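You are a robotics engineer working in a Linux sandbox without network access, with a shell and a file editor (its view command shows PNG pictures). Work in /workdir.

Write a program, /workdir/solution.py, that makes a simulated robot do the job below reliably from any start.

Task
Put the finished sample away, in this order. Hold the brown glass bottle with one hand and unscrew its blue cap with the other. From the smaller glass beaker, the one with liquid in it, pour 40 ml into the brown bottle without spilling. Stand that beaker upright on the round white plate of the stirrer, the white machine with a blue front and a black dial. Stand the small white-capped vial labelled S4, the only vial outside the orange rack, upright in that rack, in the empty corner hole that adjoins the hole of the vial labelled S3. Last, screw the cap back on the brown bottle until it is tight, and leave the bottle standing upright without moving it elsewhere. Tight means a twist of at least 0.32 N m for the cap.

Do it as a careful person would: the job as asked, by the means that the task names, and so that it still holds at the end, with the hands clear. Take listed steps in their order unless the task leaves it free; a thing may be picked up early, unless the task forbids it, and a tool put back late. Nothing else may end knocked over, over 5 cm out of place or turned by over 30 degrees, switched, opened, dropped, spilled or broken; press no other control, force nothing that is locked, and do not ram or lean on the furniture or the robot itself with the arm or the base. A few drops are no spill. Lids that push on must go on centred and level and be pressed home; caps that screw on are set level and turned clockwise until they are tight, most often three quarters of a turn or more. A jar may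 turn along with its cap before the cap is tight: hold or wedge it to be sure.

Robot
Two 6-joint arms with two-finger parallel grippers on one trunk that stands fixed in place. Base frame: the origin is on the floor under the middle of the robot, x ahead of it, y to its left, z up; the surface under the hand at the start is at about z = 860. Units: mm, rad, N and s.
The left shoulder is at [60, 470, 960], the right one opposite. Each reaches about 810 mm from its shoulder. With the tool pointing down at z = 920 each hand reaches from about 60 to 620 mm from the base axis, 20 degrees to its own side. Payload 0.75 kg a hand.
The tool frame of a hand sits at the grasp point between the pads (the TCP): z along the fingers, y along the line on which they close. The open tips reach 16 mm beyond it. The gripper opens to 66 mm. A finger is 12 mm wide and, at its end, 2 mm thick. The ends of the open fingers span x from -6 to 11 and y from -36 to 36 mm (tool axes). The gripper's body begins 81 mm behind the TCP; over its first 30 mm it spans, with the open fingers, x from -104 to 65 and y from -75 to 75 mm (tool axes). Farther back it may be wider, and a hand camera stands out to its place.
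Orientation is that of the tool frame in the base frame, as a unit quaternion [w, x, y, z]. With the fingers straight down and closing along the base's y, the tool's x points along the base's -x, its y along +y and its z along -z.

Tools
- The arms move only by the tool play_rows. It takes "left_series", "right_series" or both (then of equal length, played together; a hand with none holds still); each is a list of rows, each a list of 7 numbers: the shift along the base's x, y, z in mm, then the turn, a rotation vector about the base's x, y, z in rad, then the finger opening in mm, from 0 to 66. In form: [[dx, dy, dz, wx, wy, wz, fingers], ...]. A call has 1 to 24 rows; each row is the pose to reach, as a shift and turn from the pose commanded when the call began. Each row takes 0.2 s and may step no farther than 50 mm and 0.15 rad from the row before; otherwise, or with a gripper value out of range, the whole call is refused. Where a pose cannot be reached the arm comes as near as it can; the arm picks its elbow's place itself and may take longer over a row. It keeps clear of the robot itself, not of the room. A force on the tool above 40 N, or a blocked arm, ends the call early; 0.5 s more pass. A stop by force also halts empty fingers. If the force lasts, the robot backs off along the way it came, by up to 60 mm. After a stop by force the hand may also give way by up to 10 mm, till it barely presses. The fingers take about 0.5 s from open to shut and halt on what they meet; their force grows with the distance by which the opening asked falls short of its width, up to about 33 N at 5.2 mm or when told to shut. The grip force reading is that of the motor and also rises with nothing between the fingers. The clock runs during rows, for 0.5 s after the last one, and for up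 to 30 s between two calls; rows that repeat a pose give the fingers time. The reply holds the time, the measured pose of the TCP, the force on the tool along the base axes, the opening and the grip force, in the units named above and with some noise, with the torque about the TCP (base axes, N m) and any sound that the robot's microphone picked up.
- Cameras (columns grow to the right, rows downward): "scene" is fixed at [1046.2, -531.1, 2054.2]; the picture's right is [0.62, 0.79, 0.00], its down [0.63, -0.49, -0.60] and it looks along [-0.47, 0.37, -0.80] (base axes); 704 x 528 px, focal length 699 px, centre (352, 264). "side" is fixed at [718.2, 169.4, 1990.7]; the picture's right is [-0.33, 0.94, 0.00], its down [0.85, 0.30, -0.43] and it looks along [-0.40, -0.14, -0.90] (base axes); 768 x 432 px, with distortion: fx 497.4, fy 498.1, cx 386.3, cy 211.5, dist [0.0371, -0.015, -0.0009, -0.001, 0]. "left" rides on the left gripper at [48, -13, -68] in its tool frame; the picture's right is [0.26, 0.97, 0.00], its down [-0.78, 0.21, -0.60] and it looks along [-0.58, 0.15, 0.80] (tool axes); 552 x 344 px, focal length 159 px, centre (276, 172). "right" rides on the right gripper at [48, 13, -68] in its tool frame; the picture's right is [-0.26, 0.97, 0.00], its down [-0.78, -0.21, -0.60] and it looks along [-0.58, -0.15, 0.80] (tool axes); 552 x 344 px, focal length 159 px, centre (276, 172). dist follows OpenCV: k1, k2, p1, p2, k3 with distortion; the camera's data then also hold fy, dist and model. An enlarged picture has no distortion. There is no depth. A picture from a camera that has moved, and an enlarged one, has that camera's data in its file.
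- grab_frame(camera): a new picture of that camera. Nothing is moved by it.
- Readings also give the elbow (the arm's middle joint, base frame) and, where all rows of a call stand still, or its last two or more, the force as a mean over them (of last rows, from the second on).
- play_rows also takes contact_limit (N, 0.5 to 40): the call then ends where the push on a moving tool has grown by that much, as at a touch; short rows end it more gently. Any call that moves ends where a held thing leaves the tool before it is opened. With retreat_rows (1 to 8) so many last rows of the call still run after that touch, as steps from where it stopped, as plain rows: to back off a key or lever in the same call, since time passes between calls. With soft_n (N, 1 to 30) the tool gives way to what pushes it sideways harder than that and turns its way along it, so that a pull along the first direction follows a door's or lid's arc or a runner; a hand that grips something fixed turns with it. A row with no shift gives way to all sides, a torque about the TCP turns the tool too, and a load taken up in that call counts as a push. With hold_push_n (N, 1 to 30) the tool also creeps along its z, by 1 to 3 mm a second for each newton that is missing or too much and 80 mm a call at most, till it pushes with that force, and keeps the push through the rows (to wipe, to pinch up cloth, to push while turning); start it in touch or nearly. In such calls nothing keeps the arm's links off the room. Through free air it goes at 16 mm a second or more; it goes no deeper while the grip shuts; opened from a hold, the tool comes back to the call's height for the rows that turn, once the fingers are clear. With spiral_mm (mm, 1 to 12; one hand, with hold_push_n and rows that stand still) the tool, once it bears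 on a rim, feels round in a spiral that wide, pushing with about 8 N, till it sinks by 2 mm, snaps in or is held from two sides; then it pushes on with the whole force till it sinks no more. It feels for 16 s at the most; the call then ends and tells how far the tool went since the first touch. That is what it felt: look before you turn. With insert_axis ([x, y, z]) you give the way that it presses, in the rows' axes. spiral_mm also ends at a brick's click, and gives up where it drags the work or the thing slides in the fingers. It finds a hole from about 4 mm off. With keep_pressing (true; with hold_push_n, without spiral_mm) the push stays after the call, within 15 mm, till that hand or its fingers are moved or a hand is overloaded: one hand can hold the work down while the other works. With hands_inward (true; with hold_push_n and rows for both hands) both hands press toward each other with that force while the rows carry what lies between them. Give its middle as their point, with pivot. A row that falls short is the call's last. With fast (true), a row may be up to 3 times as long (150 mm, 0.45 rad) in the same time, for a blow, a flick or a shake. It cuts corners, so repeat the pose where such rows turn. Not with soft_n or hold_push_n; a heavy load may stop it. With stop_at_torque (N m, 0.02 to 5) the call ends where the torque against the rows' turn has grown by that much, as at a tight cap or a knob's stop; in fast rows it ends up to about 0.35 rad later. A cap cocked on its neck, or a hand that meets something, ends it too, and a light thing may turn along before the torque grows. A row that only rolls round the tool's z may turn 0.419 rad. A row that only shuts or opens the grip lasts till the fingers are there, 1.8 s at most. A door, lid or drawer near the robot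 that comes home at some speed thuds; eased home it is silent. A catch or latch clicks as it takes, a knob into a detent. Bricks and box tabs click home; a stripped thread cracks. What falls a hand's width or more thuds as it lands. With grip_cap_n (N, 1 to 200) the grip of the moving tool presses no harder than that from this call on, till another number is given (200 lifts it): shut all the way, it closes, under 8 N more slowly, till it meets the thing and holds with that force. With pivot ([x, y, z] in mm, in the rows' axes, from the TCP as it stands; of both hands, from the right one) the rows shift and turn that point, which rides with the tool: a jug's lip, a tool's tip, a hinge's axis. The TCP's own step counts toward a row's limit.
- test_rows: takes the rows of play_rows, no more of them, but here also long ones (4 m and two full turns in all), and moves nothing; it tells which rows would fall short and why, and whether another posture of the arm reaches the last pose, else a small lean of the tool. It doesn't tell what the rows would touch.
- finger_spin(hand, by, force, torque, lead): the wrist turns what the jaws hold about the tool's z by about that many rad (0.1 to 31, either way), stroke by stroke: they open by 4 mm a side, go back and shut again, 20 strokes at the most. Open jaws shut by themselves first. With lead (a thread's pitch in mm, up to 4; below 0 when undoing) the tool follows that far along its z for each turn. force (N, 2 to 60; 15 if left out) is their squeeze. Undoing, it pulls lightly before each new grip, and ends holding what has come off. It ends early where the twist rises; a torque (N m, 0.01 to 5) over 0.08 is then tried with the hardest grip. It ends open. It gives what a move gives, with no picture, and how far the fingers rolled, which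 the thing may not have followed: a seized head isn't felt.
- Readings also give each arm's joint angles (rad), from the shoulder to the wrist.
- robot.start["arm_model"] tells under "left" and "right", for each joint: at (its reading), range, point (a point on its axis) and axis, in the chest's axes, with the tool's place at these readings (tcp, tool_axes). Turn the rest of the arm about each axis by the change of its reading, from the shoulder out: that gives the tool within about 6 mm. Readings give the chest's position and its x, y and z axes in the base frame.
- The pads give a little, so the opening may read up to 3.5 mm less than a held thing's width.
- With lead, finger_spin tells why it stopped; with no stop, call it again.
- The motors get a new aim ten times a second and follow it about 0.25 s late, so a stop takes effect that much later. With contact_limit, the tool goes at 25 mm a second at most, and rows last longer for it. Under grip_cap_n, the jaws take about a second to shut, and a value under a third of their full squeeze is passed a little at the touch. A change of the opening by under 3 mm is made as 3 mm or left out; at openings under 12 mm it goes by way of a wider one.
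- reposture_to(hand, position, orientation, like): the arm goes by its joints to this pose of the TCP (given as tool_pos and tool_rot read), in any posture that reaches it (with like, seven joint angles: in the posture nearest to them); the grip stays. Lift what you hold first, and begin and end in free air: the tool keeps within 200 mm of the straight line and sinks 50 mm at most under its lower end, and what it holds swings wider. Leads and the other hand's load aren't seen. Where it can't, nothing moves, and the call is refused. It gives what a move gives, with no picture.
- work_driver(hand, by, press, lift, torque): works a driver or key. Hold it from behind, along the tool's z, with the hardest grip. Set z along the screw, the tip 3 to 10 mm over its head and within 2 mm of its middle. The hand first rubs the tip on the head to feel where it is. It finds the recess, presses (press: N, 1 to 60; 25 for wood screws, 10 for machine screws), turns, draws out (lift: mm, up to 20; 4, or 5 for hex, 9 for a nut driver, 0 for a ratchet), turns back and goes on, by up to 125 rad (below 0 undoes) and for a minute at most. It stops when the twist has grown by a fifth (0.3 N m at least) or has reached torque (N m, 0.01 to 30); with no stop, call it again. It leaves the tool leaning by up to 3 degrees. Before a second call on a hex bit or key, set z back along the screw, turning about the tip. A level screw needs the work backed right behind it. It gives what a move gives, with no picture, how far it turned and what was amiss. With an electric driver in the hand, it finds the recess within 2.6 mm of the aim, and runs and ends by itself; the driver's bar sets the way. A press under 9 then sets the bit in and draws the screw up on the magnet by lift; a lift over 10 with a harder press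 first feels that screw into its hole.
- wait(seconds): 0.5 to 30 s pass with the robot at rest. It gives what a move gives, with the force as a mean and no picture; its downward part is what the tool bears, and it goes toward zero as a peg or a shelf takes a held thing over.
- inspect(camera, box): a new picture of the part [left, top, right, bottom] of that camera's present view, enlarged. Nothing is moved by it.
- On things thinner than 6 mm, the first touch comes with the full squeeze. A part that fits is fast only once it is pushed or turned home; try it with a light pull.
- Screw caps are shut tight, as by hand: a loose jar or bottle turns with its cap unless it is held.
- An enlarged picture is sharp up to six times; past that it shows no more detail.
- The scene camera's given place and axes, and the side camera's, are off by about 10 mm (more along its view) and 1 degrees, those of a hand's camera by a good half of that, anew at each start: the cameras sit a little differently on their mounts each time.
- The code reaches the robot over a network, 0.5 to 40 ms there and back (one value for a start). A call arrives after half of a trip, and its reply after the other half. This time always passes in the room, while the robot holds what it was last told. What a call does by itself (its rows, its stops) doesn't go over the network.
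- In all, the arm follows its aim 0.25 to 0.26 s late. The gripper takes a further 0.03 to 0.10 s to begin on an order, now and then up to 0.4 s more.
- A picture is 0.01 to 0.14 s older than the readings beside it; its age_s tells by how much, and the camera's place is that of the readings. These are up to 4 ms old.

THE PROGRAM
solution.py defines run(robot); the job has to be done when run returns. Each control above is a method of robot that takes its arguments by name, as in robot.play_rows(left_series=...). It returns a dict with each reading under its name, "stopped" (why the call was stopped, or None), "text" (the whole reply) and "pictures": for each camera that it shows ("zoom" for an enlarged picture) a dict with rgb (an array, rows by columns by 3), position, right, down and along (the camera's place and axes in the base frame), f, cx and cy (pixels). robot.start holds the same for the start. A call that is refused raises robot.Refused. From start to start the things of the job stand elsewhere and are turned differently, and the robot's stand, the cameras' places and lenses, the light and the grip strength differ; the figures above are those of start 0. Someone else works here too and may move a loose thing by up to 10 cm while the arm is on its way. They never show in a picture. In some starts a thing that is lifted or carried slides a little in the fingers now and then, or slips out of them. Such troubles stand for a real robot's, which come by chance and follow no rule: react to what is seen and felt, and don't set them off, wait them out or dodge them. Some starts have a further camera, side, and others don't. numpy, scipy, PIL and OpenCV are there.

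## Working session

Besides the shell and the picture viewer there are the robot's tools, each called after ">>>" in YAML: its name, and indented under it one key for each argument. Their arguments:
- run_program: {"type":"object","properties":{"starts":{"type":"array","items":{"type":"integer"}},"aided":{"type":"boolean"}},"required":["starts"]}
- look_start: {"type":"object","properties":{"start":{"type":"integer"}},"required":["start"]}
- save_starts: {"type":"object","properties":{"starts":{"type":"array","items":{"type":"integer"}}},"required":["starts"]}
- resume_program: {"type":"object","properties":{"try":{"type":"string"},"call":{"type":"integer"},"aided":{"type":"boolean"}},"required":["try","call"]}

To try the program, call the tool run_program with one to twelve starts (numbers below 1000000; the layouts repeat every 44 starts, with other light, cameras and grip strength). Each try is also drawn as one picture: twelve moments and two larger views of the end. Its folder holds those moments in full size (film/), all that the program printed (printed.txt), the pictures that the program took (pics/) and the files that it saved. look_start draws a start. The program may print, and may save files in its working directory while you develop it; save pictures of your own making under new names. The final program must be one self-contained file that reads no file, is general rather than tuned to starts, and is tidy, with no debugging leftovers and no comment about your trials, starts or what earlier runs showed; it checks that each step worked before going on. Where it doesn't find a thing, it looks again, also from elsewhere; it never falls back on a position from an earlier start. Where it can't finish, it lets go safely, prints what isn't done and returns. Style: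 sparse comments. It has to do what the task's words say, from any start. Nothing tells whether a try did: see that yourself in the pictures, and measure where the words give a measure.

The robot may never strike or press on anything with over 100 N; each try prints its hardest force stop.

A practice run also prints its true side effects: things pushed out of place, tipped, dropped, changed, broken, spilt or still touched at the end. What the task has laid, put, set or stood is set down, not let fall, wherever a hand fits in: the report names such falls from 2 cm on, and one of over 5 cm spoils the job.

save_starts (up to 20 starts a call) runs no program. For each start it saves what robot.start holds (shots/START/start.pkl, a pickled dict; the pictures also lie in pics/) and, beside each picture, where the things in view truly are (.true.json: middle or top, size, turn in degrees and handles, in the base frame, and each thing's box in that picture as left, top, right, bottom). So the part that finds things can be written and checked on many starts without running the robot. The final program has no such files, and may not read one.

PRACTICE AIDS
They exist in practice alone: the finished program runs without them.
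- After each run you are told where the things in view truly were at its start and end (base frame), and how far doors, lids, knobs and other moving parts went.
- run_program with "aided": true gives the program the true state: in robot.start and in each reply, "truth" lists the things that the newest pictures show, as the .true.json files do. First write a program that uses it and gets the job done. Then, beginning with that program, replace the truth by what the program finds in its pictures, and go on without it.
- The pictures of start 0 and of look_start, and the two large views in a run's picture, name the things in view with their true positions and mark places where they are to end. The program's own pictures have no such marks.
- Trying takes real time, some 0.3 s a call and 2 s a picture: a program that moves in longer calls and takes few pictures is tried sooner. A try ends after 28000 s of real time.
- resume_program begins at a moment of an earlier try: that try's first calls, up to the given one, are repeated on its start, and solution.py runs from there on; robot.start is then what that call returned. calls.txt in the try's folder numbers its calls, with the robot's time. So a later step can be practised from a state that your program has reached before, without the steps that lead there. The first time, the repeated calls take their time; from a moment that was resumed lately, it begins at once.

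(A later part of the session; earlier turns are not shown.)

```bash
cd /workdir; ls; wc -l src/*.py dev/*.py exp/f1.py; cat tools/build.sh; cat exp/f1.py
```

```text
__pycache__
dev
exp
pics
runs
shots
solution.py
src
start0
tools
v
   357 src/a_core.py
   214 src/b_survey.py
   159 src/c_fit.py
   190 src/d_things.py
   182 src/e_hand.py
   122 src/f_job.py
   235 src/g_bottle.py
   152 src/h_beaker.py
    79 src/i_vial.py
     5 src/z_run.py
    30 dev/an1.py
    35 dev/an2.py
    15 dev/an3.py
    33 dev/an4.py
     5 dev/an5.py
     8 dev/an6.py
    12 dev/an7.py
    51 dev/base.py
    44 dev/dbg.py
    44 dev/harness.py
    52 dev/inst.py
    41 dev/kin.py
    73 dev/loc.py
    25 dev/plan.py
     7 dev/prep.py
  1734 dev/prog.py
    14 dev/t1.py
     9 dev/t2.py
    18 dev/t3.py
     7 dev/t4.py
    18 dev/t5.py
    19 dev/vis.py
    30 exp/f1.py
  4019 total
#!/bin/bash
# build.sh [exp]: with an experiment file -> dev build; without -> final build
cd /workdir
cat src/[a-y]_*.py dev/harness.py > dev/prog.py
if [ -n "$1" ]; then cat dev/prog.py dev/inst.py exp/$1.py > solution.py; else cat src/[a-z]_*.py > solution.py; fi
python3 -m py_compile solution.py
watch(Hand,'shut',lambda s,o,*a:fmt(s.side,a[0],s.width,s.pose()[1]-[0,0,BENCH]))
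watch(Hand,'sink',lambda s,o,*a:fmt(o,*ft(s),s.carried()[1]-[0,0,BENCH]))
watch(CapWork,'stroke',lambda s,o,*a:fmt(a[0],s.heading(),*ft(s.turner),'tw',s.twist(),s.turner.pose()[1]-[0,0,BENCH],o) if s.turner.grip==0 else None)
watch(CapWork,'hold',lambda s,o,*a:fmt(s.holder.side,s.pitch,*s.ends))
watch(Beaker,'content',lambda s,o,*a:fmt(o))
watch(Pouring,'plan_pour',lambda s,o,*a:fmt(*o,'spout',s.spout))
watch(Pouring,'tip',lambda s,o,*a:fmt(*np.degrees(a[2:]),np.degrees(o)))
watch(Pouring,'measure',lambda s,o,*a:G.setdefault('ml',[]).append(round(o,1)) or fmt(o))
watch(Racking,'choose_hole',lambda s,o,*a:fmt(s.hole,s.rack.hole(s.hole)))
watch(Bench,'calibrate',lambda s,o,*a:fmt(sum(x[0] is a[0] for x in s.sightings)))
watch(Job,'search',lambda s,o,*a:print('searched',a[1].name,G['r'].n) or fmt(a[1].name,a[1].place))
RESUME=None
def run(robot):
    r=G['r']=Log(robot); G['keep']=True
    if RESUME: k0,(job,caps,pouring,racking)=restore(r,RESUME)
    else: k0=0; job=Job(r); caps,pouring,racking=CapWork(job),Pouring(job),Racking(job)
    def survey():
        job.survey(); say(*[fmt(t.name,t.place) for t in job.things])
    steps=[survey,caps.open,pouring.pour,pouring.stand,racking.stow,caps.close]
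    for k,step in list(enumerate(steps))[k0:]:
        say('=====',k,step.__name__)
        for _ in range(3):
            try: step(); break
            except Exception as e:
                say(traceback.format_exc()); print('FAIL',step.__name__,r.n,repr(e))
                if not isinstance(e,Failed): return
                job.withdraw()
        else: return
        light(job); save(r,'s%d'%(k+1),(k+1,(job,caps,pouring,racking)))
    print('DONE',G.get('ml'))
```

```bash
cd /workdir; cat src/a_core.py
```

```text
"""Put the finished sample away: open the bottle, pour, stow beaker and vial, close the bottle.

Units are mm, rad, N and ml. The arms are first calibrated against the bench top.
"""
import copy

import cv2
import numpy as np
from scipy.ndimage import map_coordinates
from scipy.optimize import least_squares
from scipy.spatial import cKDTree
from scipy.spatial.transform import Rotation

BENCH = 860.0
UP = np.array([0.0, 0.0, 1.0])
OPEN = 66.0


class Failed(Exception):
    """A step could not be done."""


def turn(vector):
    return Rotation.from_rotvec(vector).as_matrix()


def turn_of(matrix):
    return Rotation.from_matrix(matrix).as_rotvec()


def rot_y(a):
    c, s = np.cos(a), np.sin(a)
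    return np.array([[c, 0, s], [0, 1, 0], [-s, 0, c]])


def rot_z(a):
    c, s = np.cos(a), np.sin(a)
    return np.array([[c, -s, 0], [s, c, 0], [0, 0, 1]])


def facing(heading, pitch, roll=0.0):
    """Tool axes for fingers that point along heading, pitch below level."""
    return rot_z(heading) @ rot_y(np.pi / 2 + pitch) @ rot_z(roll)


def norm(v):
    return float(np.linalg.norm(v))


def unit(v):
    return np.asarray(v, float) / norm(v)


def wrap(a):
    return (a + np.pi) % (2 * np.pi) - np.pi


def bearing(v):
    return float(np.arctan2(v[1], v[0]))


def level(a):
    return np.array([np.cos(a), np.sin(a), 0.0])


def at(xy, height):
    return np.array([xy[0], xy[1], BENCH + height])


def apart(a, b):
    return norm(np.subtract(a[:2], b[:2]))


class View:
    """A picture with its pinhole camera."""

    def __init__(self, picture):
        self.rgb = picture['rgb']
        self.f = picture['f']
        self.centre = np.array([picture['cx'], picture['cy']], float)
        self.p = np.array(picture['position'], float)
        u, _, v = np.linalg.svd(np.array([picture[k] for k in ('right', 'down', 'along')], float).T)
        self.R = u @ v
        self.signals = {}

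    def signal(self, make):
        if make not in self.signals:
            self.signals[make] = make(self.rgb)
        return self.signals[make]

    def placed(self, R, p):
        view = copy.copy(self)
        view.R, view.p = R, p
        return view

    def shifted(self, x):
        return self.placed(turn(x[3:]) @ self.R, self.p + x[:3])

    def depth(self, points):
        return (np.asarray(points, float) - self.p) @ self.R[:, 2]

    def project(self, points):
        d = (np.asarray(points, float) - self.p) @ self.R
        return self.centre + self.f * d[..., :2] / np.maximum(d[..., 2:], 1e-3)

    def ray(self, uv):
        d = (np.asarray(uv, float) - self.centre) / self.f
        return np.concatenate([d, np.ones(d.shape[:-1] + (1,))], -1) @ self.R.T

    def hit(self, uv, height=0.0):
        d = self.ray(uv)
        return self.p + d * ((BENCH + height - self.p[2]) / d[..., 2:])

    def inside(self, uv, margin=0):
        h, w = self.rgb.shape[:2]
        return (uv[..., 0] > margin) & (uv[..., 0] < w - margin) & (uv[..., 1] > margin) & (uv[..., 1] < h - margin)

    def sample(self, image, uv):
        uv = (uv - 0.5).astype(np.float32)
        return cv2.remap(image, uv[..., 0], uv[..., 1], cv2.INTER_LINEAR, borderMode=cv2.BORDER_REPLICATE)


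class Arm:
    """One arm: kinematics, calibration and moves that allow for the joints' friction."""

    UPPER, UPPER_LEAN, FORE, HAND = 305.85, 0.196, 300.0, 199.8
    JOINTS = [0, 1, 3, 4, 5, 6]
    PLAY = np.array([0.0025, 0.018, 0.008, 0.002, 0.003, 0.002])
    LEAST_BEND = 0.42

    def __init__(self, robot, side):
        self.robot, self.side = robot, side
        start = robot.start
        model = start['arm_model'][side]
        self.base = np.add(start['chest position'], model['point'][1])
        self.sign = np.array([1.0] * 6 if side == 'right' else [-1.0, 1, 1, -1, 1, -1])
        self.limits = np.array(model['range'])[self.JOINTS].T
        self.error = np.zeros(15)
        self.camera_error, self.camera_spread = np.zeros(6), np.array([5, 5, 6, 0.008, 0.008, 0.008])
        self.lag = np.zeros(6)
        self.grip = OPEN
        self.read(start)
        R, p = self.forward(self.q)
        camera = View(start['pictures'][side])
        self.mount = R.T @ camera.R, R.T @ (camera.p - p)
        self.frame = camera.rgb.shape[1::-1], camera.f, camera.centre

    def chain(self, q):
        waist = rot_z(q[0])
        elbow = self.base + (waist @ rot_y(q[1] + self.UPPER_LEAN))[:, 2] * self.UPPER
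        fore = waist @ rot_y(q[1] + q[2])
        wrist = elbow + fore[:, 2] * self.FORE
        rolled = fore @ rot_z(q[3])
        R = rolled @ rot_y(q[4]) @ rot_z(q[5])
        axes = np.array([UP, waist[:, 1], waist[:, 1], fore[:, 2], rolled[:, 1], R[:, 2]])
        return R, wrist + R[:, 2] * self.HAND, axes, np.array([self.base, self.base, elbow, wrist, wrist, wrist])

    def forward(self, q):
        return self.chain(q)[:2]

    def jacobian(self, q):
        _, p, axes, points = self.chain(q)
        return np.vstack([np.cross(axes, p - points).T, axes.T])

    def levers(self, q):
        """How far upper arm, forearm and hand stand out from the shoulder's plumb line, each up to 1."""
        R, _, axes, _ = self.chain(q)
        out = np.cross(R[:, 2], -UP)
        return np.sin(q[1] + self.UPPER_LEAN), np.sin(q[1] + q[2]), axes @ out

    def sag(self, q):
        upper, fore, hand = self.levers(q)
        return 1e-3 * np.array([0, 18 * upper + 13 * fore + 5 * hand[1], 4 * fore + 2 * hand[2], 0, 5 * hand[4], 0])

    def offsets(self, q, error=None):
        e = self.error if error is None else error
        upper, fore, hand = self.levers(q)
        return e[:6] + [0, e[12] * (upper + 0.7 * fore), e[13] * fore, e[14] * hand[3], e[14] * hand[4], 0]

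    def pose(self, q=None, error=None):
        """True axes and place of the tool at these joint readings."""
        q = self.q if q is None else q
        return self.forward(q + self.offsets(q, error))

    def eye(self, q=None, error=None):
        e = self.error if error is None else error
        R, p = self.pose(q, e)
        return R @ turn(e[9:12]) @ self.mount[0], p + R @ (self.mount[1] + e[6:9])

    def balls(self, q):
        """Balls (x, y, z, radius) that roughly cover the arm."""
        R, p, _, joints = self.chain(q)
        nodes = np.c_[[self.base - 100 * UP, self.base, joints[2], joints[3], p - 130 * R[:, 2], p - 90 * R[:, 2], p],
                      [60, 50, 40, 40, 40, 75, 20]]
        return np.vstack([np.linspace(a, b, n) for a, b, n in zip(nodes, nodes[1:], (2, 7, 7, 2, 1, 4))])

    def hides(self, eye, points, q=None):
        """Which points the arm hides from an eye."""
        balls = self.balls(self.q if q is None else q)
        rays = np.reshape(points, (-1, 3)) - eye
        length = np.linalg.norm(rays, axis=1, keepdims=True)
        along = rays / length @ (balls[:, :3] - eye).T
        return np.any((((balls[:, :3] - eye) ** 2).sum(1) - along ** 2 < balls[:, 3] ** 2) & (along < length), axis=1)

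    def stretch(self, q):
        return norm(self.chain(q)[3][3] - self.base)

    def solve(self, R, p, near=None):
        """Joint readings that truly put the tool at this pose, or None."""
        w = p - R[:, 2] * self.HAND - self.base
        out = np.hypot(w[0], w[1])
        c = (w @ w - self.UPPER ** 2 - self.FORE ** 2) / (2 * self.UPPER * self.FORE)
        if not -1 < c < np.cos(self.LEAST_BEND - self.UPPER_LEAN):
            return None
        bend = np.arccos(c)
        lean = np.arctan2(out, w[2]) - np.arctan2(self.FORE * np.sin(bend), self.UPPER + self.FORE * np.cos(bend))
        M = (rot_z(bearing(w)) @ rot_y(lean + bend)).T @ R
        found = []
        for s in (1, -1):
            q = np.array([bearing(w), lean - self.UPPER_LEAN, bend + self.UPPER_LEAN, np.arctan2(s * M[1, 2], s * M[0, 2]),
                          s * np.arccos(np.clip(M[2, 2], -1, 1)), np.arctan2(s * M[2, 1], -s * M[2, 0])])
            q -= self.offsets(q - self.offsets(q))
            if np.all(q > self.limits[0] + 0.03) and np.all(q < self.limits[1] - 0.03):
                found.append(q)
        return min(found, key=lambda q: abs(q[3]) if near is None else np.abs(q - near).sum(), default=None)

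    def read(self, reply):
        self.reply = reply
        self.width = reply[self.side + '_grip_width']
        q = np.array(reply[self.side + '_joint angles'])[self.JOINTS] * self.sign
        _, p, axes, points = self.chain(q)
        at_elbow = np.zeros((3, 6))
        at_elbow[:, :2] = np.cross(axes[:2], points[2] - self.base).T
        A = np.vstack([self.jacobian(q)[:3] / 0.15, at_elbow / 0.15, np.eye(6) / 6e-4])
        b = np.r_[(reply[self.side + '_tool_pos'] - p) / 0.15, (reply[self.side + '_elbow'] - points[2]) / 0.15, np.zeros(6)]
        self.q = q + np.linalg.lstsq(A, b, rcond=None)[0]

    def play(self, aims, grip=None, **options):
        """Send motor aims (joint space) as rows; gives why it stopped, or None."""
        self.grip = self.grip if grip is None else float(np.clip(grip, 0, OPEN))
        while len(aims):
            last = self.q + self.lag
            R0, p0 = Ra, pa = self.forward(last - self.sag(last))
            rows = []
            while len(aims) and len(rows) < 24:
                share = 1.0
                while True:
                    aim = last + share * (aims[0] - last)
                    R, p = self.forward(aim - self.sag(aim))
                    if norm(p - pa) < 48 and norm(turn_of(R @ Ra.T)) < 0.145:
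                        break
                    share *= 0.7
                aims = aims[1:] if share == 1 else aims
                last, Ra, pa = aim, R, p
                rows.append([float(v) for v in (*(p - p0), *turn_of(R @ R0.T), self.grip)])
            self.read(self.robot.play_rows(**{self.side + '_series': rows}, **options))
            self.lag = np.clip(last - self.q, -self.PLAY, self.PLAY)
            if self.reply['stopped']:
                self.lag = np.clip(self.sag(self.q), -self.PLAY, self.PLAY)
                return self.reply['stopped']
        return None

    def follow(self, path, rest=0, **options):
        """Pass through joint readings, one a row, leading each joint by its friction."""
        aims, lag, last = [], self.lag, self.q
        for q in path:
            lag = np.clip(lag + 6 * (q - last), -self.PLAY, self.PLAY)
            aims.append(q + lag)
            last = q
        return self.play(aims + aims[-1:] * rest, **options)

    @staticmethod
    def eased(rows):
        """Shares of a way that takes this many rows at full speed, with a soft start and stop."""
        n = int(np.ceil(rows)) + (3 if rows > 1 else 1)
        k = np.arange(n)
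        speed = np.minimum(1, np.minimum((k + 1) / 2.5, (n - k - 0.5) / 3))
        return np.cumsum(speed) / speed.sum()

    def swing(self, goal, speed=180.0, **options):
        """Go to joint readings by the joints."""
        poses = [self.forward(self.q + s * (goal - self.q)) for s in np.linspace(0, 1, 9)]
        way = max(max(norm(b[1] - a[1]), 300 * norm(turn_of(b[0] @ a[0].T))) for a, b in zip(poses, poses[1:])) * 8
        way = max(way, 150 * np.abs(goal - self.q).max())
        return self.follow([self.q + s * (goal - self.q) for s in self.eased(way / (0.2 * speed))], **options)

    def trace(self, poses, q=None):
        """Joint readings along true poses, or None where one is out of reach."""
        path = []
        for R, p in poses:
            q = self.solve(R, p, q)
            if q is None:
                return None
            path.append(q)
        return path

    def line(self, R, p, speed=100.0, **options):
        """Go straight to a true pose."""
        R0, p0 = self.pose()
        w = turn_of(R @ R0.T)
        way = max(norm(p - p0), 200 * norm(w))
        path = self.trace([(turn(s * w) @ R0, p0 + s * (p - p0)) for s in self.eased(way / (0.2 * speed))], self.q)
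        if path is None or np.abs(np.diff([self.q] + path, axis=0)).max() > 0.5:
            goal = self.solve(R, p, self.q)
            if goal is None:
                raise Failed(f'the {self.side} hand does not reach {np.round(p)}')
            return self.swing(goal, speed, **options)
        return self.follow(path, **options)

    def nudge(self, R, p, slack, tilt, point, rows=2, **options):
        """Bring a point of the tool to its place at this pose. Shoulder and elbow stick, so they move only if they must."""
        Rn, pn = self.pose()
        J = self.jacobian(self.q + self.offsets(self.q))
        J[:3] += np.cross(J[3:].T, Rn @ point).T
        scale = np.r_[slack, [tilt] * 3]
        A, b = J / scale[:, None], np.r_[p + R @ point - pn - Rn @ point, turn_of(R @ Rn.T)] / scale
        for free in ([0, 3, 4, 5], [0, 2, 3, 4, 5], [0, 1, 3, 4, 5], list(range(6))):
            step = np.zeros(6)
            step[free] = np.linalg.solve(A[:, free].T @ A[:, free] + 100 * np.eye(len(free)), A[:, free].T @ b)
            if norm(b - A @ step) < 0.8:
                break
        lag = np.where(np.abs(step) > 4e-4, np.sign(step) * self.PLAY, self.lag)
        lag[1:3] = np.where(step[1:3] == 0, 0.3 * self.lag[1:3], lag[1:3])
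        return self.play([self.q + s * step + lag for s in np.arange(1, rows + 1) / rows], **options)

    def settle(self, R, p, across=0.7, height=2.0, tilt=0.02, point=np.zeros(3), tries=6):
        """Correct the rest error of a point of the tool."""
        for _ in range(tries):
            Rn, pn = self.pose()
            miss = p + R @ point - pn - Rn @ point
            if norm(miss[:2]) < across and abs(miss[2]) < height and norm(turn_of(R @ Rn.T)) < tilt:
                return True
            self.nudge(R, p, [across / 3, across / 3, height], tilt, point)
        return False

    def fingers(self, width, rest=1, **options):
        return self.play([self.q + self.lag] * (1 + rest), grip=width, **options)

    def look(self, target=None, radius=None):
        """A picture from the hand, enlarged round a target if one is given."""
        (w, h), f, centre = self.frame
        R, p = self.eye()
        box = [0, 0, w, h] if target is None else box_round((target - p) @ R, radius, f, centre, w, h)
        view = View(self.robot.inspect(camera=self.side, box=box)['pictures']['zoom']).placed(R, p)
        view.q = self.q.copy()
        return view


def box_round(d, radius, f, centre, w, h):
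    """Part of a w by h picture that shows a ball at d (camera axes)."""
    if d[2] < 20:
        return [0, 0, w, h]
    uv = centre + f * d[:2] / d[2]
    half_h = float(np.clip(radius * f * norm(d) / d[2] ** 2, h / 12, h / 2))
    half = np.array([half_h * w / h, half_h])
    uv = np.clip(uv, half, [w, h] - half)
    return [int(round(v)) for v in (*(uv - half), *(uv + half))]
```

```bash
cd /workdir; cat src/b_survey.py src/c_fit.py
```

```text
class Bench:
    """Map of the bench top from the scene camera; hand pictures matched to it calibrate cameras and arms."""

    AREA = (240.0, 720.0, -620.0, 480.0)
    SCENE_SPREAD = [8, 8, 12, 0.015, 0.015, 0.015]
    JOINT_SPREAD = [0.02, 0.015, 0.015, 0.06, 0.05, 0.06]
    SAG_SPREAD = [0.004, 0.004, 0.006]
    # x, y towards the arm's side, height, swerve, pitch, roll
    TOUR = [(340, 330, 270, 0.0, 1.95, 0.0), (330, 190, 250, 0.2, 1.65, 1.3), (380, 150, 250, -0.2, 1.5, -1.4),
            (400, 60, 250, 0.0, 0.6, -2.6), (420, 0, 250, 0.3, 0.2, -1.9), (400, 100, 240, 0.0, 1.1, 0.0),
            (420, 20, 250, -0.3, 0.4, 1.9), (400, -100, 250, 0.15, 0.7, 2.9), (470, 80, 240, 0.15, 0.85, 2.9),
            (380, 250, 250, 0.2, 0.9, 2.6), (330, 420, 230, 0.1, 1.1, 2.8)]

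    def __init__(self, robot, arms):
        self.robot, self.arms = robot, arms
        self.given = View(robot.start['pictures']['scene'])
        self.error = np.zeros(6)
        self.sightings = []
        x0, x1, y0, y1 = self.AREA
        x, y = np.meshgrid(np.arange(x0, x1), np.arange(y0, y1), indexing='ij')
        self.grid = np.dstack([x, y, np.full_like(x, BENCH)])
        self.pixels = self.given.project(self.grid)

    def scene(self):
        return self.given.shifted(self.error)

    def zoom(self, target, radius):
        """An enlarged picture from the scene camera."""
        scene = self.scene()
        h, w = scene.rgb.shape[:2]
        box = box_round((target - scene.p) @ scene.R, radius, scene.f, scene.centre, w, h)
        return View(self.robot.inspect(camera='scene', box=box)['pictures']['zoom']).placed(scene.R, scene.p)

    def mosaic(self, scale=3):
        """The scene camera's view of the bench, put together from enlarged pictures."""
        view = self.scene()
        h, w = view.rgb.shape[:2]
        wanted = view.project(self.grid[30:400:20, 150:900:20].reshape(-1, 3))
        whole = self.robot.inspect(camera='scene', box=[0, 0, w, h])['pictures']['zoom']['rgb']
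        rgb = cv2.resize(whole, None, fx=scale, fy=scale, interpolation=cv2.INTER_CUBIC)
        view.f, view.centre = view.f * scale, view.centre * scale
        for i, j in np.ndindex(scale, scale):
            box = [i * w // scale, j * h // scale, -(-(i + 1) * w // scale), -(-(j + 1) * h // scale)]
            if np.all((wanted > box[:2]) & (wanted < box[2:]), axis=1).sum() < 8:
                continue
            tile = View(self.robot.inspect(camera='scene', box=box)['pictures']['zoom'])
            k = view.f / tile.f
            shift = view.centre - k * tile.centre + 0.5 * (k - 1)
            rgb = cv2.warpAffine(tile.rgb, np.array([[k, 0, shift[0]], [0, k, shift[1]]]), rgb.shape[1::-1],
                                 dst=rgb, borderMode=cv2.BORDER_TRANSPARENT)
        view.rgb = rgb
        return view

    def flatten(self, view):
        """Fine texture of the bench as seen from straight above at 1 mm a pixel, and where it is valid."""
        uv = view.project(self.grid)
        blur = ((self.grid - view.p) ** 2).sum(2) / (view.p[2] - BENCH) / view.f
        valid = view.inside(uv, 1) & (view.depth(self.grid) > 10) & (blur < 5)
        valid = cv2.erode(valid.astype(np.uint8), np.ones((9, 9), np.uint8))
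        grey = np.log(view.rgb.astype(np.float32).mean(2) + 8)
        flat = view.sample(cv2.GaussianBlur(grey, (0, 0), 0.5), uv)
        fine = cv2.GaussianBlur(flat, (0, 0), 1.2) - cv2.GaussianBlur(flat, (0, 0), 7)
        return np.clip(fine, -0.5, 0.3) * valid, valid

    def draw(self):
        self.overview = self.mosaic()
        self.map, valid = self.flatten(self.overview)
        grain = cv2.cornerMinEigenVal(cv2.GaussianBlur(self.map, (0, 0), 1), 15)
        grain *= cv2.erode(valid, np.ones((21, 21), np.uint8))
        peaks = (grain == cv2.dilate(grain, np.ones((17, 17), np.uint8))) & (grain > np.percentile(grain[valid > 0], 60))
        self.marks = np.argwhere(peaks)

    def match(self, view, half, reach, least):
        """Marks found again in a view: their numbers, pixels, weights (2 by 2) and scores."""
        flat, valid = self.flatten(view)
        pad = half + reach
        flat, drawn = np.pad(flat, pad), np.pad(self.map, pad)
        valid = cv2.dilate(valid, np.ones((reach, reach), np.uint8))
        found = []
        for n, (i, j) in enumerate(self.marks):
            if not valid[i, j]:
                continue
            patch = drawn[i + reach:i + pad + half + 1, j + reach:j + pad + half + 1]
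            s = cv2.matchTemplate(flat[i:i + 2 * pad + 1, j:j + 2 * pad + 1], patch, cv2.TM_CCOEFF_NORMED)
            a, b = np.unravel_index(s.argmax(), s.shape)
            if s[a, b] < least or min(a, b) < 1 or max(a, b) >= 2 * reach:
                continue
            s = s[a - 1:a + 2, b - 1:b + 2].astype(float)
            mixed = (s[2, 0] + s[0, 2] - s[0, 0] - s[2, 2]) / 4
            curve = np.array([[2 * s[1, 1] - s[0, 1] - s[2, 1], mixed], [mixed, 2 * s[1, 1] - s[1, 0] - s[1, 2]]])
            sharp, ways = np.linalg.eigh(curve)
            if sharp[0] < 1e-4:
                continue
            fine = np.linalg.solve(curve, [(s[2, 1] - s[0, 1]) / 2, (s[1, 2] - s[1, 0]) / 2])
            if np.abs(fine).max() < 1.5:
                place = self.grid[i, j] + [a - reach + fine[0], b - reach + fine[1], 0]
                found.append((n, view.project(place), (ways * np.sqrt(sharp / sharp[1])).T, s[1, 1]))
        return [np.array(column) for column in zip(*found)] if len(found) >= 6 else None

    def register(self, arm, view, reach):
        """Match a hand picture to the map and keep what fits one camera pose."""
        x, rng = np.zeros(6), np.random.default_rng(0)
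        spread = np.array([20, 20, 20, 0.07, 0.07, 0.07])
        for half, far, least, noise in ((32, reach, 0.4, 4), (22, 10, 0.55, 1.5), (16, 4, 0.65, 0.5)):
            found = self.match(view.shifted(x), half, far, least)
            if found is None:
                return False
            which, uv, weight, score = found
            places = self.grid[tuple(self.marks[which].T)]

            def misses(y):
                return np.einsum('nij,nj->ni', weight, (view.shifted(y).hit(uv) - places)[:, :2]).ravel()

            if half == 32:
                now = misses(x)
                J = np.array([misses(0.01 * d) - now for d in np.diag(spread)]).T * 100
                guesses = []
                for _ in range(300):
                    k = 2 * rng.choice(len(which), 3, replace=False)
                    A = J[np.r_[k, k + 1]]
                    y = np.linalg.solve(A.T @ A + 5 * np.eye(6), -A.T @ now[np.r_[k, k + 1]])
                    guesses.append((score @ np.exp(-((now + J @ y).reshape(-1, 2) ** 2).sum(1) / 32), y))
                x = max(guesses, key=lambda guess: guess[0])[1] * spread
            x = least_squares(lambda y: np.r_[misses(y) / noise, y / spread], x, loss='cauchy', x_scale=spread).x
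        good = np.linalg.norm(misses(x).reshape(-1, 2), axis=1) < 1.2
        if good.sum() < max(8, 0.6 * len(good)):
            return False
        self.sightings.append((arm, view, self.pixels[tuple(self.marks[which[good]].T)], uv[good], weight[good]))
        return True

    def adjust(self):
        """Fit the scene camera's and both arms' errors to all sightings; gives each sighting's misfit."""
        if not self.sightings:
            return []
        spread = np.concatenate([self.SCENE_SPREAD] + [np.r_[self.JOINT_SPREAD, a.camera_spread, self.SAG_SPREAD] for a in self.arms])
        prior = np.concatenate([np.zeros(6)] + [np.r_[np.zeros(6), a.camera_error, np.zeros(3)] for a in self.arms])
        part = {self.arms[0]: slice(6, 21), self.arms[1]: slice(21, 36)}

        def misses(x):
            scene = self.given.shifted(x[:6])
            return [np.einsum('nij,nj->ni', weight,
                              (view.placed(*arm.eye(view.q, x[part[arm]])).hit(uv) - scene.hit(pixels))[:, :2]).ravel()
                    for arm, view, pixels, uv, weight in self.sightings]

        x = np.r_[self.error, self.arms[0].error, self.arms[1].error]
        x = least_squares(lambda y: np.r_[softened(np.concatenate(misses(y)) / 1.2), (y - prior) / spread], x,
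                          x_scale=spread, max_nfev=8).x
        self.error = x[:6]
        scene = self.scene()
        self.grid = scene.hit(self.pixels)
        self.overview = self.overview.placed(scene.R, scene.p)
        for arm in self.arms:
            arm.error = x[part[arm]]
        return [float(np.sqrt(np.mean(m ** 2))) for m in misses(x)]

    def parking(self, arm):
        """Joint readings at which the arm is out of the way and hides least from the scene camera."""
        wanted, eye = self.grid[50:300:20, 200:800:20], self.scene().p
        places = [(abs(a), arm.solve(facing(a, 1.4), at(arm.base + 250 * level(a), 330)))
                  for a in np.sign(arm.base[1]) * np.arange(0, 1.8, 0.35)]
        return min(places, key=lambda place: arm.hides(eye, wanted, place[1]).mean() + 0.01 * place[0])[1]

    def tour(self, arm):
        """Joint readings from which a hand sees the bench from many sides."""
        side = np.sign(arm.base[1])
        stops = []
        for x, y, height, swerve, pitch, roll in self.TOUR:
            p = at((x, side * y), height)
            stops.append(arm.solve(facing(bearing(p - arm.base) + side * swerve, pitch, side * roll), p))
        return [q for q in stops if q is not None]

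    def calibrate(self, arm, views):
        """Find an arm's errors from its pictures."""
        sight_fingers(arm, views)
        for last_round in (False, True):
            for view in views:
                used = [s[1].q for s in self.sightings if s[0] is arm]
                if not any(q is view.q for q in used):
                    reach = 55 if len(used) < 3 else 12 if last_round else 25
                    if self.register(arm, view.placed(*arm.eye(view.q)), reach):
                        self.adjust()
            misfits = self.adjust()
            while max(misfits, default=0) > 1.5:
                del self.sightings[np.argmax(misfits)]
                misfits = self.adjust()
        return sum(s[0] is arm for s in self.sightings) >= 5


def softened(misses):
    return misses * np.sqrt(2 / (1 + np.sqrt(1 + misses ** 2)))


def sight_fingers(arm, views):
    """Find how the camera sits on the hand from the outline of the open fingers."""
    grey = np.percentile([view.rgb.mean(2) for view in views], 75, axis=0).astype(np.float32)
    grey = cv2.resize(grey, None, fx=3, fy=3, interpolation=cv2.INTER_CUBIC)
    dark = (grey < np.percentile(grey, [8, 65]).mean()).astype(np.uint8)
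    outside = cv2.distanceTransform(1 - dark, cv2.DIST_L2, 5) - cv2.distanceTransform(dark, cv2.DIST_L2, 5)
    outside = cv2.GaussianBlur(outside / 3, (0, 0), 3).astype(float)
    finger = np.vstack([np.linspace([2.1, 33, 15.5], [5.3, 33, 15.5], 3), np.linspace([-3.1, 33.6, 9.9], [-19.3, 38, -35], 9),
                        np.linspace([9.2, 37.7, 11.1], [14.7, 48.6, -15], 7)])
    outline, camera = np.vstack([finger, finger * [1, -1, 1]]), views[0].placed(*arm.mount)

    def misses(x):
        return map_coordinates(outside, (3 * camera.shifted(x).project(outline) - 0.5).T[::-1], order=1, mode='nearest')

    spread = np.array([6, 6, 6, 0.008, 0.008, 0.008])
    x = min((np.r_[3.0 * np.array(k) - 12, 0, 0, 0] for k in np.ndindex(9, 9, 9)), key=lambda x: np.abs(misses(x)).mean())
    x = least_squares(lambda y: np.r_[2 * misses(y), y / spread], x, x_scale=spread).x
    if misses(x).std() < 0.5:
        arm.error[6:12] = x
        arm.camera_error, arm.camera_spread = x, np.array([0.3, 0.3, 0.3, 0.003, 0.003, 0.003])


def tones(rgb, floor=15):
    """Colours on a scale on which a step of 1 is about one percent."""
    return 100 * np.log(rgb.astype(np.float32) + floor)


def brightness(rgb):
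    return tones(rgb).mean(2)


def darkness(rgb):
    return -brightness(rgb)


def blueness(rgb):
    return 1.5 * tones(rgb, 80) @ np.float32([-1, 0, 1])


def orangeness(rgb):
    return tones(rgb) @ np.float32([1.3, 0, -1])


def wetness(rgb):
    return tones(rgb) @ np.float32([-2.3, 0.9, 0.9])


def ring(radius, z, n=72):
    a = np.arange(n) * 2 * np.pi / n
    return np.c_[radius * np.cos(a), radius * np.sin(a), np.full(n, float(z))]


def rectangle(middle, size, z, n=12):
    s, o = (np.arange(n) + 1) / (n + 1) - 0.5, np.full(n, 0.5)
    return np.c_[middle[0] + size[0] * np.r_[s, o, -s, -o], middle[1] + size[1] * np.r_[-o, s, o, -s], np.full(4 * n, float(z))]


class Edge:
    """A contour of a thing: a step down in a signal from inside to outside, or a line of some width."""

    def __init__(self, points, signal, contrast, width=0.0, hull=False, either=False, keep=None):
        self.cloud, self.signal, self.contrast = np.vstack(points), signal, contrast
        self.width, self.hull, self.either, self.keep = width, hull, either, keep

    def points(self, project):
        if not self.hull:
            return self.cloud
        uv = project(self.cloud)
        hull = cv2.convexHull(uv.astype(np.float32), returnPoints=False).ravel()
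        hull = np.r_[hull, hull[0]]
        way = np.r_[0, np.cumsum(np.linalg.norm(np.diff(uv[hull], axis=0), axis=1))]
        stops = np.linspace(0, way[-1], 90, endpoint=False)
        return np.column_stack([np.interp(stops, way, self.cloud[hull, k]) for k in range(3)])

    def strength(self, inner, on, outer):
        if not self.width:
            return np.abs(inner - outer) if self.either else inner - outer
        ridge = on - 0.7 * np.maximum(inner, outer) - 0.3 * np.minimum(inner, outer)
        return np.maximum(ridge, 0.7 * np.minimum(inner, outer) + 0.3 * np.maximum(inner, outer) - on) if self.either else ridge

    def seek(self, view, place, reach):
        """Where the contour lies in a view, up to reach mm off: points, pixels, normals per mm, count of points in view."""
        points = self.points(lambda cloud: view.project(place(cloud)))
        uv = view.project(place(points))
        scale = view.f / max(view.depth(place(points)).mean(), 20)
        soft = max(1.0, 0.35 * scale * self.width if self.width else 0.1 * scale * reach)
        along = np.roll(uv, -1, 0) - np.roll(uv, 1, 0)
        out = along[:, ::-1] * [1, -1] / np.maximum(np.linalg.norm(along, axis=1, keepdims=True), 1e-6)
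        out *= np.sign(((uv - uv.mean(0)) * out).sum())
        n = int(2 * (reach * scale + 6 * soft))
        steps = np.arange(-n, n + 1) / 2
        spots = uv[:, None] + steps[:, None] * out[:, None]
        values = sum(view.sample(view.signal(self.signal), spots + k * along[:, None] / 8) for k in (-1, 0, 1)) / 3
        values = cv2.GaussianBlur(values, (2 * int(6 * soft) + 1, 1), 2 * soft, borderType=cv2.BORDER_REPLICATE)
        gap = int(round((5 if self.width else 3) * soft))
        score = self.strength(np.roll(values, gap, 1), values, np.roll(values, -gap, 1))
        peak = (score >= np.roll(score, 1, 1)) & (score >= np.roll(score, -1, 1)) & (np.abs(steps) <= reach * scale + 0.5)
        merit = np.tanh(score / (4 * self.contrast)) * (1 - 0.5 * (steps / (reach * scale + 1)) ** 2)
        k = np.where(peak, merit, -2).argmax(1)
        a, b, c = (score[np.arange(len(k)), k + d] for d in (-1, 0, 1))
        shown = view.inside(uv, 3) & (True if self.keep is None else self.keep(points))
        good = shown & peak.any(1) & (b > self.contrast)
        offset = steps[k] + 0.25 * (a - c) / np.minimum(a + c - 2 * b, -1e-6)
        return points[good], (uv + offset[:, None] * out)[good], out[good] / scale, shown.sum()


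STANDING = (10, 10, 1, 1e-5, 1e-5, 1e-5)


def tamed(misses):
    return 0.5 * np.sign(misses) * np.sqrt(np.log1p(misses ** 2))


def fit(views, edges, p, R=np.eye(3), spread=STANDING, reaches=(6, 3, 1.5)):
    """Fit a thing's pose to its edges; gives its place, its axes and the share of the edges found in each view."""
    p0, spread, x = np.array(p, float), np.array(spread, float), np.zeros(6)

    def placed(y, points):
        return p0 + y[:3] + points @ (turn(y[3:]) @ R).T

    def misses(y):
        return [((views[i].project(placed(y, points)) - uv) * out).sum(1) for i, points, uv, out, _ in found]

    for reach in reaches:
        found = [(i, *edge.seek(view, lambda points: placed(x, points), reach)) for i, view in enumerate(views) for edge in edges]
        x = least_squares(lambda y: np.r_[tamed(np.concatenate(misses(y)) * 4 / reach), y / spread], x,
                          x_scale=spread, max_nfev=25).x
    share = np.zeros((2, len(views)))
    for m, (i, *_, n) in zip(misses(x), found):
        share[:, i] += (np.abs(m) < 0.5 * reaches[-1]).sum(), n
    return p0 + x[:3], turn(x[3:]) @ R, share[0] / np.maximum(share[1], 30)


class Plane:
    """A level grid on which pictures are laid to search them for things of known height."""

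    def __init__(self, low, high, step=1.5):
        self.step = step
        self.xy = np.dstack(np.meshgrid(np.arange(low[0], high[0], step), np.arange(low[1], high[1], step), indexing='ij'))

    def lay(self, view, signal, height):
        """A view's signal on the grid at this height, and where it is in view and sharp."""
        points = np.dstack([self.xy, np.full(self.xy.shape[:2], BENCH + height)])
        uv = view.project(points)
        blur = ((points - view.p) ** 2).sum(2) / max(view.p[2] - BENCH - height, 1) / view.f
        return view.sample(view.signal(signal), uv), view.inside(uv, 1) & (view.depth(points) > 10) & (blur < 6)

    def circles(self, view, radius, height, signal, contrast, line=False):
        """For each place, the share of a circle round it that shows in the view."""
        flat, valid = self.lay(view, signal, height)
        flat = cv2.GaussianBlur(flat, (0, 0), 0.7)
        edge = Edge([ring(radius, height)], signal, contrast, width=line)

        def moved(image, d):
            shift = np.float32([[1, 0, -d[1] / self.step], [0, 1, -d[0] / self.step]])
            return cv2.warpAffine(image, shift, image.shape[::-1], borderMode=cv2.BORDER_REPLICATE)

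        total = np.zeros_like(flat)
        for out in ring(1, 0, 20):
            across = np.cross(UP, out)
            smooth = (moved(flat, 2 * across) + moved(flat, -2 * across)) / 2
            gap = out * (3 if line else 2)
            strength = edge.strength(moved(smooth, -gap), smooth, moved(smooth, gap))
            total += moved(np.clip(strength / contrast, -0.5, 1) * valid, radius * out) / 20
        return total

    def peaks(self, score, count=3, gap=30):
        """The best places and their scores."""
        score, found = score.copy(), []
        for _ in range(count):
            best = np.unravel_index(score.argmax(), score.shape)
            found.append((at(self.xy[best], 0), float(score[best])))
            score[np.linalg.norm(self.xy - self.xy[best], axis=2) < gap] = -1
        return found

    def search(self, views, circles, count=3):
        """The places at which most views show these circles."""
        shares = np.sort([sum(self.circles(view, *circle) for circle in circles) for view in views], axis=0)
        return self.peaks(shares[-max(2, len(views) // 4):].mean(0), count)
```

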